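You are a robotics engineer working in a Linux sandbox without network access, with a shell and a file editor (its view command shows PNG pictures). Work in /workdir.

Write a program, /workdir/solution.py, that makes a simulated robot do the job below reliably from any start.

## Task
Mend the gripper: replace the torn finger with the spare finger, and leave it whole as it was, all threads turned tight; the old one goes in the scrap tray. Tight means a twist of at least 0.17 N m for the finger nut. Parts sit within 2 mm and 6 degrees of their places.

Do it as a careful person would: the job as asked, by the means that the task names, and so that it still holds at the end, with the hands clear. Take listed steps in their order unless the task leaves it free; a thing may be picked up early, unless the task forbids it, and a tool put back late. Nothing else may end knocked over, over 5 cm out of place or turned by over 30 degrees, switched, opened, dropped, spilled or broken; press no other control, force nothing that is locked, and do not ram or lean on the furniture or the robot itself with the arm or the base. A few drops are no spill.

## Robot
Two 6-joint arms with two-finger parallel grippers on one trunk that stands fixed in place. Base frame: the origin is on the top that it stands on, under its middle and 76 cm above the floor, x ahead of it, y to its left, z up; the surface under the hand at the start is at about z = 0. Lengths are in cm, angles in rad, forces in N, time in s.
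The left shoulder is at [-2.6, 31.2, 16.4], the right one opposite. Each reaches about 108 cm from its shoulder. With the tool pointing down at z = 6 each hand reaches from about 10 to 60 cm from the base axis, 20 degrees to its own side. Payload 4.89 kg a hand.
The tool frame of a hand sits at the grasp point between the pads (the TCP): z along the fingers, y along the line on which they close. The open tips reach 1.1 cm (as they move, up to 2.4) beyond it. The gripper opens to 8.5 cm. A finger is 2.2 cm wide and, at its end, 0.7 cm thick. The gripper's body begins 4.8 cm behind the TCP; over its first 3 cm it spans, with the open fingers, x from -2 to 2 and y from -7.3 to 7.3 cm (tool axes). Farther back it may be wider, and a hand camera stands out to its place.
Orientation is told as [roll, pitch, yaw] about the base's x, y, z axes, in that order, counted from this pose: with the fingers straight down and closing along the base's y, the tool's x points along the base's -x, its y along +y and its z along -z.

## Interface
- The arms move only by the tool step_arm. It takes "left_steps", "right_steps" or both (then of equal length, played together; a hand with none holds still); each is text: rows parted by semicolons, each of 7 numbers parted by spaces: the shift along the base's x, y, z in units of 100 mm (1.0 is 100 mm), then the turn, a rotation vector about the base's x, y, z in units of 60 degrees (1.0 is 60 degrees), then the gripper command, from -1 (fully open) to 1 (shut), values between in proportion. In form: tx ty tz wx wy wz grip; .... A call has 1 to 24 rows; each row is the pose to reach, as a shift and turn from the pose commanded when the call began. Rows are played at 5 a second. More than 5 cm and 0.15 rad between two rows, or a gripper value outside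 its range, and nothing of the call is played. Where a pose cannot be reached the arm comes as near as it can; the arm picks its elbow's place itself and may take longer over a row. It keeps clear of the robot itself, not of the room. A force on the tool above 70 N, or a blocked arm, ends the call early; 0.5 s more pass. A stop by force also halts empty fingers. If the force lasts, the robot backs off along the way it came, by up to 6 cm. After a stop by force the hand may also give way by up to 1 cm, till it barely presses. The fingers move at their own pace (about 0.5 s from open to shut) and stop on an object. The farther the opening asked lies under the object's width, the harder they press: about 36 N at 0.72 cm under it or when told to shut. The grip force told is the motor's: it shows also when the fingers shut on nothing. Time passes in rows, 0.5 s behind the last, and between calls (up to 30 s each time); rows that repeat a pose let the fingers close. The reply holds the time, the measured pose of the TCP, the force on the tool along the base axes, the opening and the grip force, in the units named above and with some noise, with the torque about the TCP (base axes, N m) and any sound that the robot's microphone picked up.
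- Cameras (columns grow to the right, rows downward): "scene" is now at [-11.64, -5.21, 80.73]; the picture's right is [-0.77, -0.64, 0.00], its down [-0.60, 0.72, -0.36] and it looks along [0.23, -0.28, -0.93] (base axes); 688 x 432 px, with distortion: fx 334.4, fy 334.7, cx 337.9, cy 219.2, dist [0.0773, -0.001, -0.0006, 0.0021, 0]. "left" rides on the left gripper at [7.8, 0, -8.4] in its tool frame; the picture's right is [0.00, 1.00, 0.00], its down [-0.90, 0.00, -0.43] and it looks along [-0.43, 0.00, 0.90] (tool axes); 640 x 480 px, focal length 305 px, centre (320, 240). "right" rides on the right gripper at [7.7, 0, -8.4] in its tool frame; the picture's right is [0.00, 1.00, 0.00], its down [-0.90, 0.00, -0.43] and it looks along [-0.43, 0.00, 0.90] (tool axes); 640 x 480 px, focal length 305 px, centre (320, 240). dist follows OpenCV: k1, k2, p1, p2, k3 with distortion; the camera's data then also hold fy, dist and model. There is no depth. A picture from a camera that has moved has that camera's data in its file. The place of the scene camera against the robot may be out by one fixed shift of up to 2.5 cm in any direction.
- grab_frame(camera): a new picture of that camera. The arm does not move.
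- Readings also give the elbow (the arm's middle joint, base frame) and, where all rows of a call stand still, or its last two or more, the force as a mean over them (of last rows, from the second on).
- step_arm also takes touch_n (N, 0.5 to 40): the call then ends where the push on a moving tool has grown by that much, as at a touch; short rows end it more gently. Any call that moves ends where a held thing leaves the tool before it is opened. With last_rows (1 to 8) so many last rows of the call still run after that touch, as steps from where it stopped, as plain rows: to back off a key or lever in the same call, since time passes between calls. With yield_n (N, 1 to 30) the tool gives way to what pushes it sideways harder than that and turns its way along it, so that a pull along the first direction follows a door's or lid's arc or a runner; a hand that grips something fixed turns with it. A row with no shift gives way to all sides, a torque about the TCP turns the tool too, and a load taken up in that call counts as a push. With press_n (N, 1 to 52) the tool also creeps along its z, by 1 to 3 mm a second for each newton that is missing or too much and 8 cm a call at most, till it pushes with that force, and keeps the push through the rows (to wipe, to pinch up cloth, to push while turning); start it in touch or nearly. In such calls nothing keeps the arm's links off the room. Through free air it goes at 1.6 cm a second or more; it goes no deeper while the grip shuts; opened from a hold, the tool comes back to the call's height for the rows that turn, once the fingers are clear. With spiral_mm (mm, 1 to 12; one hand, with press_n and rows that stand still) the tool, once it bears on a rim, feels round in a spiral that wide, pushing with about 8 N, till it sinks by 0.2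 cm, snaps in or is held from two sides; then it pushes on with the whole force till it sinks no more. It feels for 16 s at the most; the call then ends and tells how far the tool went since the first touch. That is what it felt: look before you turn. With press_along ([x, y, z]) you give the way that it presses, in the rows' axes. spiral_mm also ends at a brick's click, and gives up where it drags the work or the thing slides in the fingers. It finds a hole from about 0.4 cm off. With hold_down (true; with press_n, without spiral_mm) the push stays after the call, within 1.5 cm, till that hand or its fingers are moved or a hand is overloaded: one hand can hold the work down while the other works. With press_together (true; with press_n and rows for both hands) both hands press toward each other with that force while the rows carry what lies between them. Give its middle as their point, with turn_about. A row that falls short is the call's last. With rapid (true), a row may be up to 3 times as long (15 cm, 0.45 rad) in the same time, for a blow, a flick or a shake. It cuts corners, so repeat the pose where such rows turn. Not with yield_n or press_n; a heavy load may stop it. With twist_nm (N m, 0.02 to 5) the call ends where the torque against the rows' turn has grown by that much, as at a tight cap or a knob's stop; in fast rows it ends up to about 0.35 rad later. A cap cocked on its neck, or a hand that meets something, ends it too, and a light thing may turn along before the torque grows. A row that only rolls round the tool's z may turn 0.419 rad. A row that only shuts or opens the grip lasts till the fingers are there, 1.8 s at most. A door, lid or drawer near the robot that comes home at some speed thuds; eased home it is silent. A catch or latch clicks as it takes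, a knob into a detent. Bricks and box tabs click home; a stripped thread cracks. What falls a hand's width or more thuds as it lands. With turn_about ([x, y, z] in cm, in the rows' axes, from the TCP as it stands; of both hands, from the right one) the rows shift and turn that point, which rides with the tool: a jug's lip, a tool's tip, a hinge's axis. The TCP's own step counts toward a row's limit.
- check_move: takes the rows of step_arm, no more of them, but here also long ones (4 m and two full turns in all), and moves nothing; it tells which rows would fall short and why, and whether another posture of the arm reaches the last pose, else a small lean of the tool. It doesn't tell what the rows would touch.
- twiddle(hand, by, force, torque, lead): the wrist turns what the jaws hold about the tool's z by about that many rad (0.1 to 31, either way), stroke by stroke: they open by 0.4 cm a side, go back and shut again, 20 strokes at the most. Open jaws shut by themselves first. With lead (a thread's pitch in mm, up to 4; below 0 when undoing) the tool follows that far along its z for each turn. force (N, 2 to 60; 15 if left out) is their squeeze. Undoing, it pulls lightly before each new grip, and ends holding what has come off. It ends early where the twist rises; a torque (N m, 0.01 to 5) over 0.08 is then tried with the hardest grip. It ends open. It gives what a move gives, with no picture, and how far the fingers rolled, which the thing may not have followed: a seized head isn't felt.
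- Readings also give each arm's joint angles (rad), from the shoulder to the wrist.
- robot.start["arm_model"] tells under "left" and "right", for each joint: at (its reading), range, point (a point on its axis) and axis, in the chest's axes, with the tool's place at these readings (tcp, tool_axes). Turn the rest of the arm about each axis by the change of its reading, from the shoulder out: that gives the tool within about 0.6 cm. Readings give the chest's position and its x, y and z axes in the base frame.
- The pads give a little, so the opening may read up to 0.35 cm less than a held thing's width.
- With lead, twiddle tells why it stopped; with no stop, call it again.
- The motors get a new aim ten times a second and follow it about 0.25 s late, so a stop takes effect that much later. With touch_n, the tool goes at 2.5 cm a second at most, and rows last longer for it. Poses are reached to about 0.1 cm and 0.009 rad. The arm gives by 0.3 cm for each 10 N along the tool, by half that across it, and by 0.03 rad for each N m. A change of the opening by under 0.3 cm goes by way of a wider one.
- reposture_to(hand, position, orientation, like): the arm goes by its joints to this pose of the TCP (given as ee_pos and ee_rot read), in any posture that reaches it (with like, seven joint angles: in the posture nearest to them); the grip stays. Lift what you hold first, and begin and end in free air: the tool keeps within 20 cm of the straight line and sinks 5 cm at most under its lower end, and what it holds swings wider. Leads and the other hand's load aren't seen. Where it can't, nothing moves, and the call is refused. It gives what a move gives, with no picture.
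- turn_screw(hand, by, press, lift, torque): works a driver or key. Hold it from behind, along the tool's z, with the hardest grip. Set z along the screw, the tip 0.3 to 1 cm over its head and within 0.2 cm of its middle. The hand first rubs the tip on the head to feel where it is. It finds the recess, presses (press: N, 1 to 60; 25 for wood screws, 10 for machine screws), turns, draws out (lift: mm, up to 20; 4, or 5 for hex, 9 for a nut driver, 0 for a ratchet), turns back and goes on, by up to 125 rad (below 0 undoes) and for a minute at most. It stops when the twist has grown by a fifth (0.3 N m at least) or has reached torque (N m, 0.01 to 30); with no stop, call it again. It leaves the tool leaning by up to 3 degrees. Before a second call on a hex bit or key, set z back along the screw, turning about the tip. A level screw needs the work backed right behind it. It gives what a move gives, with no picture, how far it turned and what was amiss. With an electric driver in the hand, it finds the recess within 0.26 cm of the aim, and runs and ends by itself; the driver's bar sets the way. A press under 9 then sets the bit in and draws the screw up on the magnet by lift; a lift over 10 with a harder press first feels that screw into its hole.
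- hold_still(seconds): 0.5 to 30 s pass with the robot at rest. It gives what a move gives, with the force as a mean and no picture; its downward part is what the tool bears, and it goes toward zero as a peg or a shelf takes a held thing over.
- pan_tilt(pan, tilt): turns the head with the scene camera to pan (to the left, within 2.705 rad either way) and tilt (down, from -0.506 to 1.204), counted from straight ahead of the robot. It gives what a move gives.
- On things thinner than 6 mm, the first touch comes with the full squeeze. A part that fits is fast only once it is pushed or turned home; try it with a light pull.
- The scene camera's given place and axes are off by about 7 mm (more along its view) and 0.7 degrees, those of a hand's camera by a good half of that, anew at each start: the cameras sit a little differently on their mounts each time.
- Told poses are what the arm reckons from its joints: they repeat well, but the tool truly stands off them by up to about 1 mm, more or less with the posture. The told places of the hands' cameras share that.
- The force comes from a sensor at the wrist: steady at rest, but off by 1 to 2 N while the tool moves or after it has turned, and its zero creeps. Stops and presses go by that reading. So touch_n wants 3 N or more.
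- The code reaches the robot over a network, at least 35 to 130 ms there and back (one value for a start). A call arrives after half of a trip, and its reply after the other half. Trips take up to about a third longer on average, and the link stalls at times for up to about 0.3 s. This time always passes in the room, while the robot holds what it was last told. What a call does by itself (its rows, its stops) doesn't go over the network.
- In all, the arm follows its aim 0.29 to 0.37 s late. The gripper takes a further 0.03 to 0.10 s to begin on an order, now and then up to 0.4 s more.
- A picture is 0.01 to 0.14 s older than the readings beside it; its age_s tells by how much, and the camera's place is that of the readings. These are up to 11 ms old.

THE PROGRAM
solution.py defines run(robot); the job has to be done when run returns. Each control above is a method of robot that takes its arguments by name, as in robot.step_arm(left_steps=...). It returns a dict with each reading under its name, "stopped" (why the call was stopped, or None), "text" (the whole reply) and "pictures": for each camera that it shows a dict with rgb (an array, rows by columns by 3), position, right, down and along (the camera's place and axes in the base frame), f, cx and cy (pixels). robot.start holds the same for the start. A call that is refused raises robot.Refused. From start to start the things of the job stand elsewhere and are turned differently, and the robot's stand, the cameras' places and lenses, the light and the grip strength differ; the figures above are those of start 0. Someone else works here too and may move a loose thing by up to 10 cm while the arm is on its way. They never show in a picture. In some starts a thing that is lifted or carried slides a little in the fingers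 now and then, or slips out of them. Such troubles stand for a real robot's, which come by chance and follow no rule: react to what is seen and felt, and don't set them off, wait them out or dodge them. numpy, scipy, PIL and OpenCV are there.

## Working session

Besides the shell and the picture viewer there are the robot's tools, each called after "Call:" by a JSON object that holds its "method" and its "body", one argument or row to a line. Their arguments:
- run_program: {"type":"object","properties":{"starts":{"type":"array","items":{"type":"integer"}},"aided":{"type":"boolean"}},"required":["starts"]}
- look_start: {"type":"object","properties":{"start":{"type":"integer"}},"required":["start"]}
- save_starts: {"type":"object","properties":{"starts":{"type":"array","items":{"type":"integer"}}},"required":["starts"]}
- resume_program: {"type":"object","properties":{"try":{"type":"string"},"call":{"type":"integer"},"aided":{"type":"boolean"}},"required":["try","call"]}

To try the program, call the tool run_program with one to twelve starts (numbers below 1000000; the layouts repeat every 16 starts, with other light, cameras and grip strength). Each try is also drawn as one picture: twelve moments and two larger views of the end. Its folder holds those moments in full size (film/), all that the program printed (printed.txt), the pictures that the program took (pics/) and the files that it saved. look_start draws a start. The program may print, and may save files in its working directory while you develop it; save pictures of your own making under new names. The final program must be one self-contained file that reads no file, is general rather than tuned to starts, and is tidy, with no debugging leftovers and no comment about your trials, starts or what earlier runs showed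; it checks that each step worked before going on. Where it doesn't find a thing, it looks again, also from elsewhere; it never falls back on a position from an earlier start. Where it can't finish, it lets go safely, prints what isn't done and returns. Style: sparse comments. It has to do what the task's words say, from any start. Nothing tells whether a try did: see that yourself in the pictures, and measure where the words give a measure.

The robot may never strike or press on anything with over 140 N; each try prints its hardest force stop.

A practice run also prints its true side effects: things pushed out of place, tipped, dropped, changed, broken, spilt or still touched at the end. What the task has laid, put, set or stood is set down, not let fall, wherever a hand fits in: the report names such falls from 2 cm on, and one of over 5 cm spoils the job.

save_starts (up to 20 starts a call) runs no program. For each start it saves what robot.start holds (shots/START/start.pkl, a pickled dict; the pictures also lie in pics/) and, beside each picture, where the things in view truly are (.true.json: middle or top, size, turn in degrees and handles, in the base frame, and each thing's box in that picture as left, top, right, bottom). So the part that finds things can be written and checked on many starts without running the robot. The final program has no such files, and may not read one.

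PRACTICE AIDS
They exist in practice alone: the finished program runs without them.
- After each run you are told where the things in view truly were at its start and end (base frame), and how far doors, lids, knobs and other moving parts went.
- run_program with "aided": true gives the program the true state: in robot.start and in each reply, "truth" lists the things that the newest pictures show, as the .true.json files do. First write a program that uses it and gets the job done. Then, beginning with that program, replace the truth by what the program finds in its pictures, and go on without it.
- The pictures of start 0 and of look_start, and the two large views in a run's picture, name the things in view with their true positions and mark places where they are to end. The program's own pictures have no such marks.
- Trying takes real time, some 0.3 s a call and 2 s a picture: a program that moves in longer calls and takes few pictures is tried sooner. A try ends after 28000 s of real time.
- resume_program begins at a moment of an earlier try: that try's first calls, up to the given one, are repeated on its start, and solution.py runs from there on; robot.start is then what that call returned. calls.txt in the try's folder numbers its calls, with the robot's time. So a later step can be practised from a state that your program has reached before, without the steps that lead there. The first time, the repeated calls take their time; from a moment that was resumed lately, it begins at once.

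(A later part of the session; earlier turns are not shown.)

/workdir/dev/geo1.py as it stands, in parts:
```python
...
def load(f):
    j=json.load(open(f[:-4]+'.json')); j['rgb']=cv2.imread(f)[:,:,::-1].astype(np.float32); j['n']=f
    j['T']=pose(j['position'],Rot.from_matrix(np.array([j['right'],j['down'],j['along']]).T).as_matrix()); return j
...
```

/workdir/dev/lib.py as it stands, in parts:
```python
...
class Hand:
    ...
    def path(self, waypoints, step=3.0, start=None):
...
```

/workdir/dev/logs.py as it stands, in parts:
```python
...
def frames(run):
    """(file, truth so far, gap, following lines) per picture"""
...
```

```bash
cd /workdir
for s in 201 205 206 207; do ls runs/022_start$s/pics | tail -2; done; cat dev/mont.py; cat dev/off.py; cat dev/logs.py
```

```text
230_left.json
230_left.png
128_left.json
128_left.png
117_left.json
117_left.png
373_left.json
373_left.png
import sys,cv2,numpy as np
out=sys.argv[1]; cols=int(sys.argv[2]); sc=float(sys.argv[3])
ims=[]
for f in sys.argv[4:]:
    if ':' in f:
        n,b=f.split(':'); x0,y0,x1,y1=map(int,b.split(',')); im=cv2.imread(n)[y0:y1,x0:x1]
    else: n=f; im=cv2.imread(f)
    im=cv2.resize(im,None,fx=sc,fy=sc,interpolation=cv2.INTER_CUBIC if sc>1 else cv2.INTER_AREA)
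    cv2.putText(im,'/'.join(n.split('/')[-3::2])[:-4],(3,14),0,0.45,(0,255,0),1)
    ims.append(im)
H=max(i.shape[0] for i in ims); W=max(i.shape[1] for i in ims)
ims=[cv2.copyMakeBorder(i,0,H-i.shape[0],0,W-i.shape[1],0) for i in ims]
while len(ims)%cols: ims.append(np.zeros_like(ims[0]))
cv2.imwrite(out,np.vstack([np.hstack(ims[i:i+cols]) for i in range(0,len(ims),cols)]))
import sys,json,time; sys.path.insert(0,'/workdir/dev')
from p1_vision import *
np.set_printoptions(precision=3,suppress=True,linewidth=170)
MOUNT=pose([7.68,0,-8.45],np.array([[0,1,0],[-.9023,0,-.431],[-.431,0,.9023]]).T)
MOUNT[:3,:3]=Rotation.from_matrix(MOUNT[:3,:3]).as_matrix()
def load(f,gap=8.5,off=None):
    j=json.load(open(f[:-4]+'.json')); j['rgb']=cv2.imread(f)[:,:,::-1]
    v=View(j); v.tool=v.told@inv(MOUNT); v.screens=[(jaws(gap),v.tool)]
    if off is not None: v.offset=off
    return v
def draw(v,things,boxes=(),crop=True,size=400):
    lines=[Outline(v,s,T) for s,T in things]
    if crop:
        uv=np.vstack([v.project(apply(T,s.solid.skin)) for s,T in things]); c=(uv.min(0)+uv.max(0))/2; S=max(np.ptp(uv,axis=0).max()/2+12,30); W=H=size
    else: c=np.array([320,240.]); S=320; W,H=size,size*3//4
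    z=W/2/S; o=np.array([W/2,H/2])
    im=cv2.warpAffine(v.rgb[:,:,::-1].astype(np.uint8),np.array([[z,0,o[0]-z*c[0]],[0,z,o[1]-z*c[1]]]),(W,H),flags=cv2.INTER_CUBIC)
    P=lambda p:tuple(np.clip(np.round((p-c)*z+o),-9999,9999).astype(int).tolist())
    for l in lines:
        for p,n,b in zip(l.uv,l.normal,l.bright): cv2.line(im,P(p),P(p+n*3/z),(0,255,255) if b else (0,255,0),1)
    for B,T in boxes:
        for lo,hi in zip(B.lo,B.hi):
            C=np.array(list(product(*zip(lo,hi)))); uv=v.project(apply(T,C))
            for i,k in combinations(range(8),2):
                if bin(i^k).count('1')==1: cv2.line(im,P(uv[i]),P(uv[k]),(255,0,255),1)
    return im
def sheet(tiles,cols,f='/workdir/pics/a.png'):
    tiles=list(tiles)
    while len(tiles)%cols: tiles.append(tiles[0]*0)
    cv2.imwrite(f,np.vstack([np.hstack(tiles[i:i+cols]) for i in range(0,len(tiles),cols)]))
def desc(s,T): return f"mid {apply(T,s.middle)} yaw {np.degrees(np.arctan2(T[1,0],T[0,0])):.1f} lean {np.degrees(lean(T)):.1f}"
from off import *
import re,glob
def frames(run):
    """(file, truth so far, gap, following lines) per picture"""
    L=open(run+'/log.txt').read().splitlines(); fs=sorted(glob.glob(run+'/pics/*_left.png'))[1:]
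    o=re.search(r"offset \[(.*?)\] \[(.*?)\]",'\n'.join(L))
    off=pose(np.array(o[1].split(),float),turn(np.array(o[2].split(),float))) if o else np.eye(4)
    truth={}; gap=8.5; out=[]; k=0
    for i,l in enumerate(L):
        if m:=re.search(r' l \[.*gap ([\d.]+)',l): gap=float(m[1])
        if re.match(r'\[\d+\] pic',l):
            for m in re.finditer(r'(\w+) \[(.*?)\] (\S+) (\d+)',l[6:]): truth[m[1]]=(np.array(m[2].split(','),float),float(m[3]),int(m[4]))
            j=i+1
            while j<len(L) and not L[j].startswith('['): j+=1
            if k<len(fs): out.append(dict(f=fs[k],truth=dict(truth),gap=gap,lines=L[i+1:j],off=off,n=l.split()[0]))
            k+=1
    return out
```

```bash
cd /workdir; grep -n -E 'pic|==|!!|spot_part|scrapped' runs/022_start205/log.txt | sed -n '/== fit_spare/,$p' | cut -c1-150 | sed -n '8,22p'; echo;  grep -n -E 'pic|==|!!|spot_part|scrapped' runs/022_start207/log.txt | sed -n '/== scrap_torn/,/== fit_spare/p' | cut -c1-170 | head -50
```

```text
93:[72] pic 
97:[75] pic 
99:== set_down
103:!! set_down: Slipped test drop
104:!! fetch: Slipped test drop
105:!! fit_spare: Slipped test drop
106:== recover
108:== fit_spare
110:== find spare finger
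112:[84] pic spare [8.2, -14.5, 3.5] 152.0 55
113:   spot_part (3.9s): spare finger 0.55 [ 10.727 -12.728   0.747] 88 139 | 0.48 [13.993  1.483  3.002] -86 81 | 0.48 [10.842 -7.694  2.422] 88 0
115:[87] pic 
116:   spot_part (7.9s): spare finger 0.70 [14.044  3.422  2.461] -89 0 | 0.69 [14.045  3.421  2.462] -89 0 | 0.62 [ 11.025 -12.833   0.739] 92 139
118:[90] pic 
119:   spot_part (5.9s): spare finger 0.59 [25.463 -0.518  2.432] 71 0 | 0.53 [ 11.032 -14.404   3.002] 54 81 | 0.52 [  9.252 -15.371   2.445] 148 0

57:== scrap_torn_finger
59:== grip torn finger
64:[51] pic nut [11.3, -23.8, 1.0] -25.0 79
67:== set_down
71:!! set_down: Slipped test drop
72:!! scrap_torn_finger: Slipped test drop
73:== recover
74:== scrap_torn_finger
76:== find scrap tray
78:[59] pic torn [13.1, 13.4, 0.9] 87.0 135; scrap [12.8, 7.8, 1.4] -90.0 0
81:[62] pic 
82:   spot_part (3.4s): torn finger 0.68 [13.162 13.542  1.141] 88 139 | 0.57 [24.517 -1.393  3.38 ] -112 81 | 0.54 [31.464 17.346  2.839] 138 0
84:[65] pic 
85:   spot_part (4.0s): torn finger 0.61 [13.102 13.549  1.119] 89 139 | 0.59 [ 37.818 -25.314   2.826] 176 0 | 0.59 [ 25.488 -12.547   2.839] 104 0
87:[68] pic 
88:   spot_part (3.4s): torn finger 0.81 [13.163 13.502  1.124] 87 139 | 0.56 [13.223 14.63   1.153] 86 139 | 0.50 [11.562 -9.652  1.147] 98 139
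89:   scrapped (11.5s): False
90:== find torn finger
92:[71] pic 
93:   spot_part (4.6s): torn finger 0.77 [ -0.018 -19.952   2.398] 151 0 | 0.77 [ -0.018 -19.952   2.399] 151 0 | 0.72 [ 36.643 -27.389   2.417] 97 0
95:[74] pic 
96:   spot_part (6.5s): torn finger 0.56 [ 44.416 -19.173   0.892] -170 90 | 0.55 [ 26.901 -18.534   2.426] -78 0 | 0.53 [ 43.304 -19.351   0.899] 9 90
98:[77] pic 
99:   spot_part (7.8s): torn finger 0.64 [ 10.568 -21.807   2.425] -89 0 | 0.54 [ 25.678 -13.278   2.432] -79 0 | 0.49 [25.479 -4.724  2.419] 149 0
102:[81] pic 
103:   spot_part (5.6s): torn finger 0.49 [51.392  1.123  2.425] -39 0 | 0.49 [ 43.971 -19.389   0.919] -170 90 | 0.48 [ 42.959 -20.986   0.755] 19 139
105:[84] pic 
106:   spot_part (8.0s): torn finger 0.99 [  0.051 -19.815   2.383] 151 0 | 0.99 [  0.051 -19.815   2.382] 151 0 | 0.70 [ 45.018 -18.769   2.424] 19 0
108:[87] pic 
109:   spot_part (9.4s): torn finger 0.58 [ 39.196 -32.258   2.436] 6 0 | 0.53 [48.415  7.583  2.417] -2 0 | 0.50 [50.733  0.099  2.983] -120 81
111:[90] pic 
112:   spot_part (5.6s): torn finger 0.62 [ 52.427 -38.812   2.996] -176 81 | 0.55 [ 36.367 -10.706   2.999] 53 81 | 0.53 [ 43.711 -54.447   2.423] -0 0
115:[94] pic 
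116:   spot_part (6.6s): torn finger 0.59 [17.191 -8.699  2.425] 90 0 | 0.46 [15.072 -8.227  0.899] 86 90 | 0.45 [48.368  3.799  3.001] -78 81
118:[97] pic 
119:   spot_part (6.1s): torn finger 0.67 [13.192 13.72   0.748] 89 139 | 0.66 [13.188 13.752  0.754] 89 139 | 0.63 [10.919 -7.475  2.429] 90 0
121:[100] pic 
122:   spot_part (2.5s): torn finger 0.76 [13.191 13.58   0.754] 87 139 | 0.65 [13.192 13.719  0.733] 88 139 | 0.53 [31.625 17.991  2.429] -41 0
124:== pick_up torn finger
125:== nudge torn finger
126:!! nudge: Failure the torn finger lies out of reach
127:!! pick_up: Failure the torn finger lies out of reach
128:!! scrap_torn_finger: Failure the torn finger lies out of reach
129:== recover
131:== scrap_torn_finger
133:== find scrap tray
135:[104] pic 
138:[107] pic 
139:   spot_part (3.7s): torn finger 0.67 [13.166 13.593  1.144] 88 139 | 0.57 [13.126 12.373  2.821] 88 0 | 0.55 [31.496 17.383  2.838] 137 0
140:   scrapped (4.0s): True
```

```bash
cd /workdir; python3 - <<'E'
import sys; sys.path.insert(0,'dev')
from logs import *
def pick(run,n): return [f for f in frames('runs/'+run) if f['n']==f'[{n}]'][0]['f']
F201=frames('runs/022_start201'); F206=frames('runs/022_start206')
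t=[f for f in F201 if any('torn finger' in l for l in f['lines'])]
print([(f['n'],f['lines'][0][:110]) for f in t])
fs=[pick('022_start205',84),pick('022_start205',90),pick('022_start207',68),pick('022_start207',107),t[-1]['f'],F206[-1]['f']]
import os; os.system('python3 dev/mont.py pics/a.png 3 0.8 '+' '.join(fs))
E
```

```text
[('[59]', '   spot_part (2.8s): torn finger 0.76 [17.532  6.607  1.11 ] -175 139 | 0.58 [16.584  6.656  2.828] -172 0 | 0')]
```

View /workdir/pics/a.png

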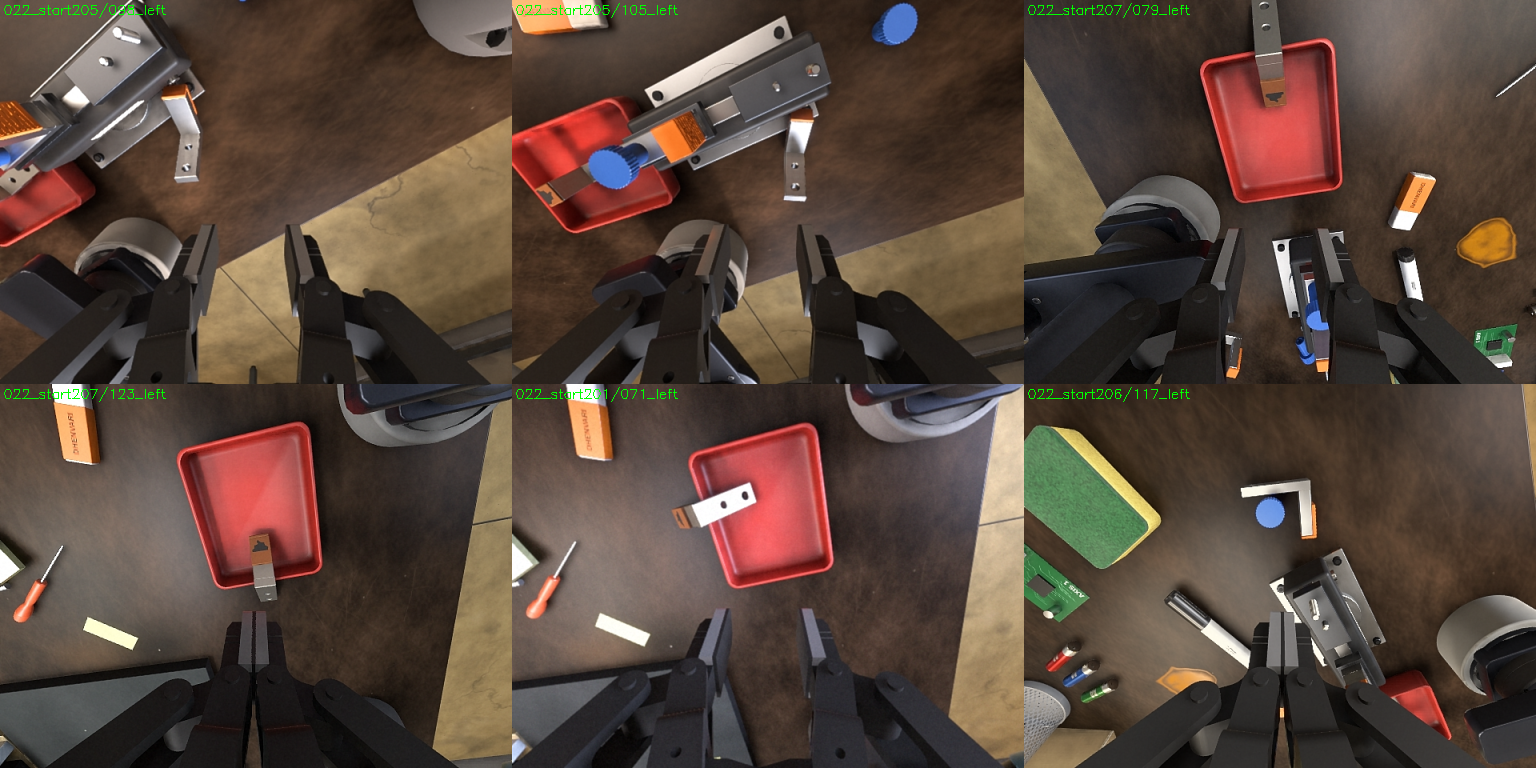

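```bash
cd /workdir; f(){ cut -c1-260 | sed 's/stopped in row//; s/(left hand)//; s/ M \[[^]]*\]//' | grep -v -E '^\[[0-9]+\] pic $|spot_in_hand'; }; n=$(grep -n 'forearm on' runs/022_start200/log.txt | head -1 | cut -d: -f1); sed -n "$((n-10)),$((n+32))p" runs/022_start200/log.txt | f; echo ======; n=$(grep -n '!! set_down: Blocked there is no clear' runs/022_start202/log.txt | head -1 | cut -d: -f1); sed -n "$((n-14)),$((n+22))p" runs/022_start202/log.txt | f
```

```text
[234] check:  row 5 (row 5: joint 3 at its end (1 is at the shoulder); short by 2.0 cm and 0.401 rad; no clear posture reaches the last pose from here; it d
[235] check:  row 4, 5 (row 4: the arm would meet the robot's body; short by 0.7 cm and 0.122 rad; no clear posture reaches the last pose from here)
[236] check:  row 4, 5 (row 4: the arm would meet the other arm; short by 0.4 cm and 0.07 rad; no clear posture reaches the last pose from here)
[237] check:  row 3, 4, 5 (row 3: the arm would meet the other arm; short by 0.8 cm and 0.122 rad; no clear posture reaches the last pose from here)
[239] check:  row 10 (row 10: the arm would meet the robot's body; short by 0.2 cm and 0.14 rad; no clear posture reaches the last pose from here; it does w
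== set_down
[243] 503.6 step l [33.11, -21.24, 8.24] [-0.002, -0.775, 0.003] gap 1.27 F [1.6, 3.6, -2.2]  
[244] pic spare [35.1, -18.9, 5.8] 90.0 3
   check_load (0.9s): True in hand [2.416 4.35  4.681] pitch -62.3 -> [ 34.652 -16.895   3.199] yaw 90.1 lean 17.9
[246] 507.3 step l [32.03, -21.38, 8.41] [-0.01, -1.088, 0.012] gap 1.27 F [2.3, 4.1, -2.0]  9 : the arm was blocked (forearm on something outside) 
!! travel: Blocked the left arm stopped short ( 9 : the arm was blocked (forearm on something outside); the commanded pose is now the measured one)
!! set_down: Blocked the left arm stopped short ( 9 : the arm was blocked (forearm on something outside); the commanded pose is now the measured one)
[247] 508.8 step l [32.05, -21.34, 11.34] [-0.013, -1.087, 0.014] gap 1.27 F [2.4, 4.3, -2.6]  
!! fetch: Blocked there is no place to leave the spare finger
!! fit_spare: Blocked there is no place to leave the spare finger
== recover
[248] 511.3 step l [32.06, -21.33, 13.87] [-0.013, -1.087, 0.014] gap 1.27 F [0.2, -0.1, -0.2] 12  
== fit_spare
   state 248
== hover
[250] 516.8 step l [20.99, -15.0, 14.0] [-0.389, -0.334, -2.238] gap 1.27 F [-7.2, -6.0, -3.5]  
[251] 519.3 step l [16.95, -12.74, 14.1] [0.009, -1.084, 3.134] gap 1.27 F [-5.4, -6.3, -0.3]  
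[252] pic spare [14.2, -15.1, 11.9] -90.0 18
   check_load (0.7s): True in hand [2.348 4.319 5.157] pitch -44.1 -> [ 13.492 -17.079   9.631] yaw -89.9 lean 18.0
[253] check:  row 6, 7, 8, 9 (row 6: the arm would meet the robot's body; short by 0.4 cm and 0.052 rad; no clear posture reaches the last pose from here; i
[254] check:  row 7, 8, 9, 10 (row 7: the arm would meet the robot's body; short by 1.4 cm and 0.244 rad; no clear posture reaches the last pose from here; 
[255] check:  row 5, 6 (row 5: the arm would meet the robot's body; short by 0.4 cm and 0.035 rad; no clear posture reaches the last pose from here; it does
[256] check:  row 5 (row 5: the arm would meet the robot's body; short by 5.2 cm and 0.297 rad; no clear posture reaches the last pose from here; it does wi
[257] check:  row 3 (row 3: the arm would meet the robot's body; short by 3.7 cm and 0.157 rad; no clear posture reaches the last pose from here; it does wi
[258] check:  row 6, 7, 8 (row 6: the arm would meet the robot's body; short by 1.3 cm and 0.157 rad; no clear posture reaches the last pose from here; it d
[260] check:  row 9 (row 9: the arm would meet the robot's body; short by 1.1 cm and 0.227 rad; no clear posture reaches the last pose from here; it does wi
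[262] check:  row 8 (row 8: the arm would meet the robot's body; short by 1.2 cm and 0.209 rad; no clear posture reaches the last pose from here; it does wi
[264] check:  row 7 (row 7: the arm would meet the robot's body; short by 1.4 cm and 0.209 rad; no clear posture reaches the last pose from here; it does wi
[265] check:  row 11 (row 11: the arm would meet the robot's body; short by 0.8 cm and 0.192 rad; no clear posture reaches the last pose from here; it does 
[266] check:  row 6, 7 (row 6: the arm would meet the robot's body; short by 2.4 cm and 0.227 rad; another posture of the arm reaches the last pose)
[267] check:  row 3 (row 3: the arm would meet the robot's body; short by 3.3 cm and 0.157 rad; no clear posture reaches the last pose from here; it does wi
[269] check:  row 14 (row 14: joint 6 at its end (1 is at the shoulder); short by 0.5 cm and 0.209 rad; no clear posture reaches the last pose from here; it
[270] check:  row 8 (row 8: the arm would meet the robot's body; short by 1.1 cm and 0.122 rad; no clear posture reaches the last pose from here; it does wi
[273] check:  row 3 (row 3: the arm would meet the robot's body; short by 0.6 cm and 0.035 rad; no clear posture reaches the last pose from here; it does wi
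[274] check:  row 8, 9 (row 8: the arm would meet the other arm; short by 0.5 cm and 0.07 rad; no clear posture reaches the last pose from here)
[275] check:  row 10, 11, 12 (row 10: the arm would meet the other arm; short by 1.5 cm and 0.332 rad; no clear posture reaches the last pose from here)
======
== grip spare finger
[83] 320.9 step l [19.43, -23.53, 6.95] [-0.002, 0.799, 0.007] gap 2.89 F [-2.8, -1.5, -2.9]  
   refit spare finger 0.90 [ 17.161 -25.823   0.893] -89 90
[85] 324.0 step l [19.46, -23.49, 2.72] [-0.002, 0.799, 0.017] gap 2.89 F [-0.8, 0.1, -0.2] 5  
[86] 325.9 step l [19.46, -23.49, 2.73] [-0.002, 0.799, 0.017] gap 1.33 F [-0.56, -0.03, 0.3]  
[87] pic spare [17.1, -25.9, 0.9] -89.0 90
== set_down
[92] 330.9 step l [6.65, -21.21, 8.15] [0.002, -0.77, 0.0] gap 1.33 F [2.7, 2.1, 4.1]  
[93] pic spare [8.5, -23.5, 5.8] -90.0 0
   check_load (0.8s): True in hand [ 2.3   -4.342  4.253] pitch -68.3 -> [  7.965 -25.544   3.49 ] yaw -89.9 lean 24.1
!! travel: Blocked there is no clear way for the arm
!! set_down: Blocked there is no clear way for the arm
[94] 333.2 step l [6.7, -21.17, 11.26] [0.002, -0.77, 0.0] gap 1.33 F [2.6, 2.7, 3.6]  
!! fetch: Blocked there is no place to leave the spare finger
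!! fit_spare: Blocked there is no place to leave the spare finger
== recover
[95] 335.7 step l [6.68, -21.21, 13.66] [0.002, -0.77, 0.0] gap 1.33 F [0.1, 0.0, -0.8] 12  
== fit_spare
   state 95
== hover
[96] check:  row 2 (row 2: the arm would meet the robot's body; short by 3.3 cm and 0.14 rad; no clear posture reaches the last pose from here; it does wit
[97] check:  row 2 (row 2: the arm would meet the robot's body; short by 3.3 cm and 0.14 rad; no clear posture reaches the last pose from here; it does wit
!! travel: Blocked there is no clear way for the arm
!! hover: Blocked there is no clear way for the arm
!! fit_spare: Blocked there is no clear way for the arm
== recover
[98] 338.0 step l [6.7, -21.22, 16.24] [0.002, -0.77, 0.0] gap 1.33 F [0.6, 0.1, -0.3] 12  
== fit_spare
   state 98
== hover
[99] check:  row 2 (row 2: the arm would meet the robot's body; short by 3.4 cm and 0.14 rad; no clear posture reaches the last pose from here; it does wit
[100] check:  row 2 (row 2: the arm would meet the robot's body; short by 3.4 cm and 0.14 rad; no clear posture reaches the last pose from here; it does wit
!! travel: Blocked there is no clear way for the arm
!! hover: Blocked there is no clear way for the arm
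```

```bash
cd /workdir; python3 - <<'E'
import pickle,numpy as np
np.set_printoptions(precision=2,suppress=True)
s=pickle.load(open('shots/0/start.pkl','rb')); m=s['arm_model']['left']
for k in m: print(k, np.array(m[k]).round(3).tolist())
print(s['left_ee_pos'], s['chest position'], s['left_elbow'])
E
python3 - <<'E'
import sys; sys.path.insert(0,'/workdir/dev')
from logs import *
def pick(run,n): return [f for f in frames('runs/'+run) if f['n']==f'[{n}]'][0]['f']
fs=[pick('022_start202',87),pick('022_start202',93),pick('022_start200',244)]
F=frames('runs/022_start200'); i=[f['n'] for f in F].index('[244]'); fs.insert(2,F[i-1]['f'])
import os; os.system('python3 dev/mont.py pics/a.png 4 1.2 '+' '.join(f+':160,80,480,420' for f in fs))
E
grep -A3 -E '^\[(87|93)\]' runs/022_start202/log.txt | grep spot_in; grep -B8 -A3 -E '^\[244\]' runs/022_start200/log.txt | grep spot_in
```

```text
at [0.672, 0.081, 0.0, 1.448, 1.53, 1.571, 0.672]
range [[-2.967, 2.967], [-1.658, 1.955], [0.0, 0.0], [0.035, 2.862], [-1.152, 4.765], [-2.967, 2.967], [-3.054, 3.054]]
point [[6.0, 42.0, 0.0], [-2.6, 31.2, 0.0], [-2.6, 31.2, 0.0], [8.25, 39.32, 42.36], [38.89, 14.92, 44.02], [30.97, 4.99, 44.02], [38.81, -1.25, 34.03]]
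axis [[0.0, 0.0, -1.0], [0.623, 0.782, 0.0], [0.0, 0.0, 0.0], [0.623, 0.782, 0.0], [-0.623, -0.782, 0.0], [0.782, -0.623, 0.001], [-0.001, 0.001, 1.0]]
   spot_in_hand (0.0s): [ 1.798 -4.393  5.041] pitch -41.6 merit 0.84 guess [ 1.959 -4.36   4.663] pitch -44.1
   spot_in_hand (0.7s): [ 2.308 -4.375  4.664] pitch -65.8 merit 1.09 guess [ 1.798 -4.393  5.041] pitch -41.6
   spot_in_hand (0.8s): [2.405 4.372 4.773] pitch -61.5 merit 1.08 guess [1.959 4.382 4.73 ] pitch -43.5Traceback (most recent call last):
  File "<stdin>", line 4, in <module>
numpy._core._exceptions._UFuncOutputCastingError: Cannot cast ufunc 'multiply' output from dtype('float64') to dtype('bool') with casting rule 'same_kind'
```

View /workdir/pics/a.png

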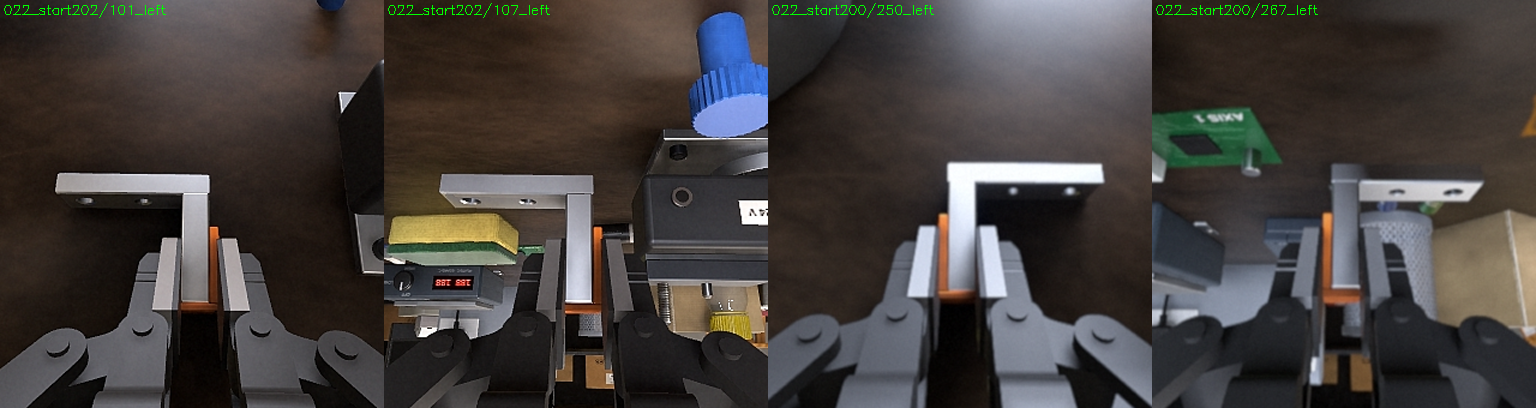

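```bash
cd /workdir; cat dev/t_hand.py; cat dev/t_cover.py; grep -h 'check_load' runs/0{16,20,22}*/log.txt | awk '{print $3}' | sort | uniq -c
```

```text
from logs import *
def hd(H): return f"{H[:3,3].round(2)} p {np.degrees(np.arctan2(H[0,2],-H[2,2])):.1f}"
for run in sys.argv[1:]:
  ref=None
  for fr in frames(run):
    m=[re.search(r'spot_in_hand.*?\[(.*?)\] pitch (\S+) \w+ (\S+) guess \[(.*?)\] pitch (\S+)',l) for l in fr['lines']]
    m=[x for x in m if x]
    if not m: continue
    m=m[0]; p=np.array(m[4].split(),float); a=np.radians(float(m[5])); later=any('check_load' in l for l in fr['lines'])
    if abs(fr['gap']-1.8)<.1 and p[0]>3: shape,name=(SPARE,'spare') if np.linalg.norm(fr['truth']['spare'][0][:2]-load(fr['f']).tool[:2,3])<4 else (TORN,'torn')
    elif abs(fr['gap']-2.27)<.1 and abs(p[0])<.5: shape,name=NUT,'nut'
    else: continue
    g=ref if later else pose(p,turn(-a*EY)@np.diag([1.,-1,-1]))
    v=load(fr['f'],round(fr['gap'],1),fr['off']); t=time.process_time()
    s,H=spot_in_hand(v,shape,g,later); T=v.tool@H; tr=fr['truth'][name]; ref=H
    print(run[-3:],fr['n'],name,'same' if H is g else hd(H),f'{s:.2f} err',(apply(T,shape.middle)-tr[0]).round(2),f'lean {np.degrees(lean(T)):.0f}/{tr[2]} {time.process_time()-t:.1f}s')
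import sys; sys.path.insert(0,'/workdir/dev')
exec(open('p1_vision.py').read()+open('p2_arm.py').read()+open('p3_job.py').read())
import pickle,time,collections
np.set_printoptions(precision=2,suppress=True,linewidth=170)
class R: start=pickle.load(open('/workdir/shots/0/start.pkl','rb'))
job=Job(R); job.hand.can_be_at=lambda T:True
job.centre=np.array([14,-16,0.]); job.seat=pose([14,-22.1,6.6],turn(-np.pi/2*EZ)); snd=pose([14,-9.9,6.6],turn(np.pi/2*EZ))
job.body=[(gripper_body(6.1),pose(job.centre,snd[:3,:3])),(SPARE.solid,snd),(NUT.solid,shifted(snd,.8*EZ))]
job.bench=Bench(job.centre); job.bench.bare[:]=True
for shape in (NUT,SPARE):
    n=len(shape.up_ways)
    print(shape.name,[[len(regrasps(shape,a,b)) for b in list(range(n))+[-1]] for a in range(n)])
rng=np.random.default_rng(0)
for shape,way in ((NUT,0),(NUT,1),(NUT,2),(SPARE,0),(SPARE,1),(SPARE,3),(SPARE,4)):
    res=collections.defaultdict(list)
    while sum(map(len,res.values()))<int(sys.argv[1]):
        T=shape.resting(way,rng.uniform(0,6.28),np.array([rng.uniform(4,24),rng.uniform(-32,-14)]))
        job.places={SPARE:job.seat} if shape is NUT else {}
        d=min(gap_between(shape.solid,T,b,B) for b,B in job.things())
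        if not .3<d<5: continue
        job.places[shape]=T
        ok=(way==0 and job.square_way(shape,T) is not None) or any(job.some_grip(shape,T,k) for k in (better_way(shape,way),way))
        res[int(d)].append(bool(ok))
    print(shape.name,way,{k:f"{sum(v)}/{len(v)}" for k,v in sorted(res.items())},flush=True)
    163 False
     52 True
```

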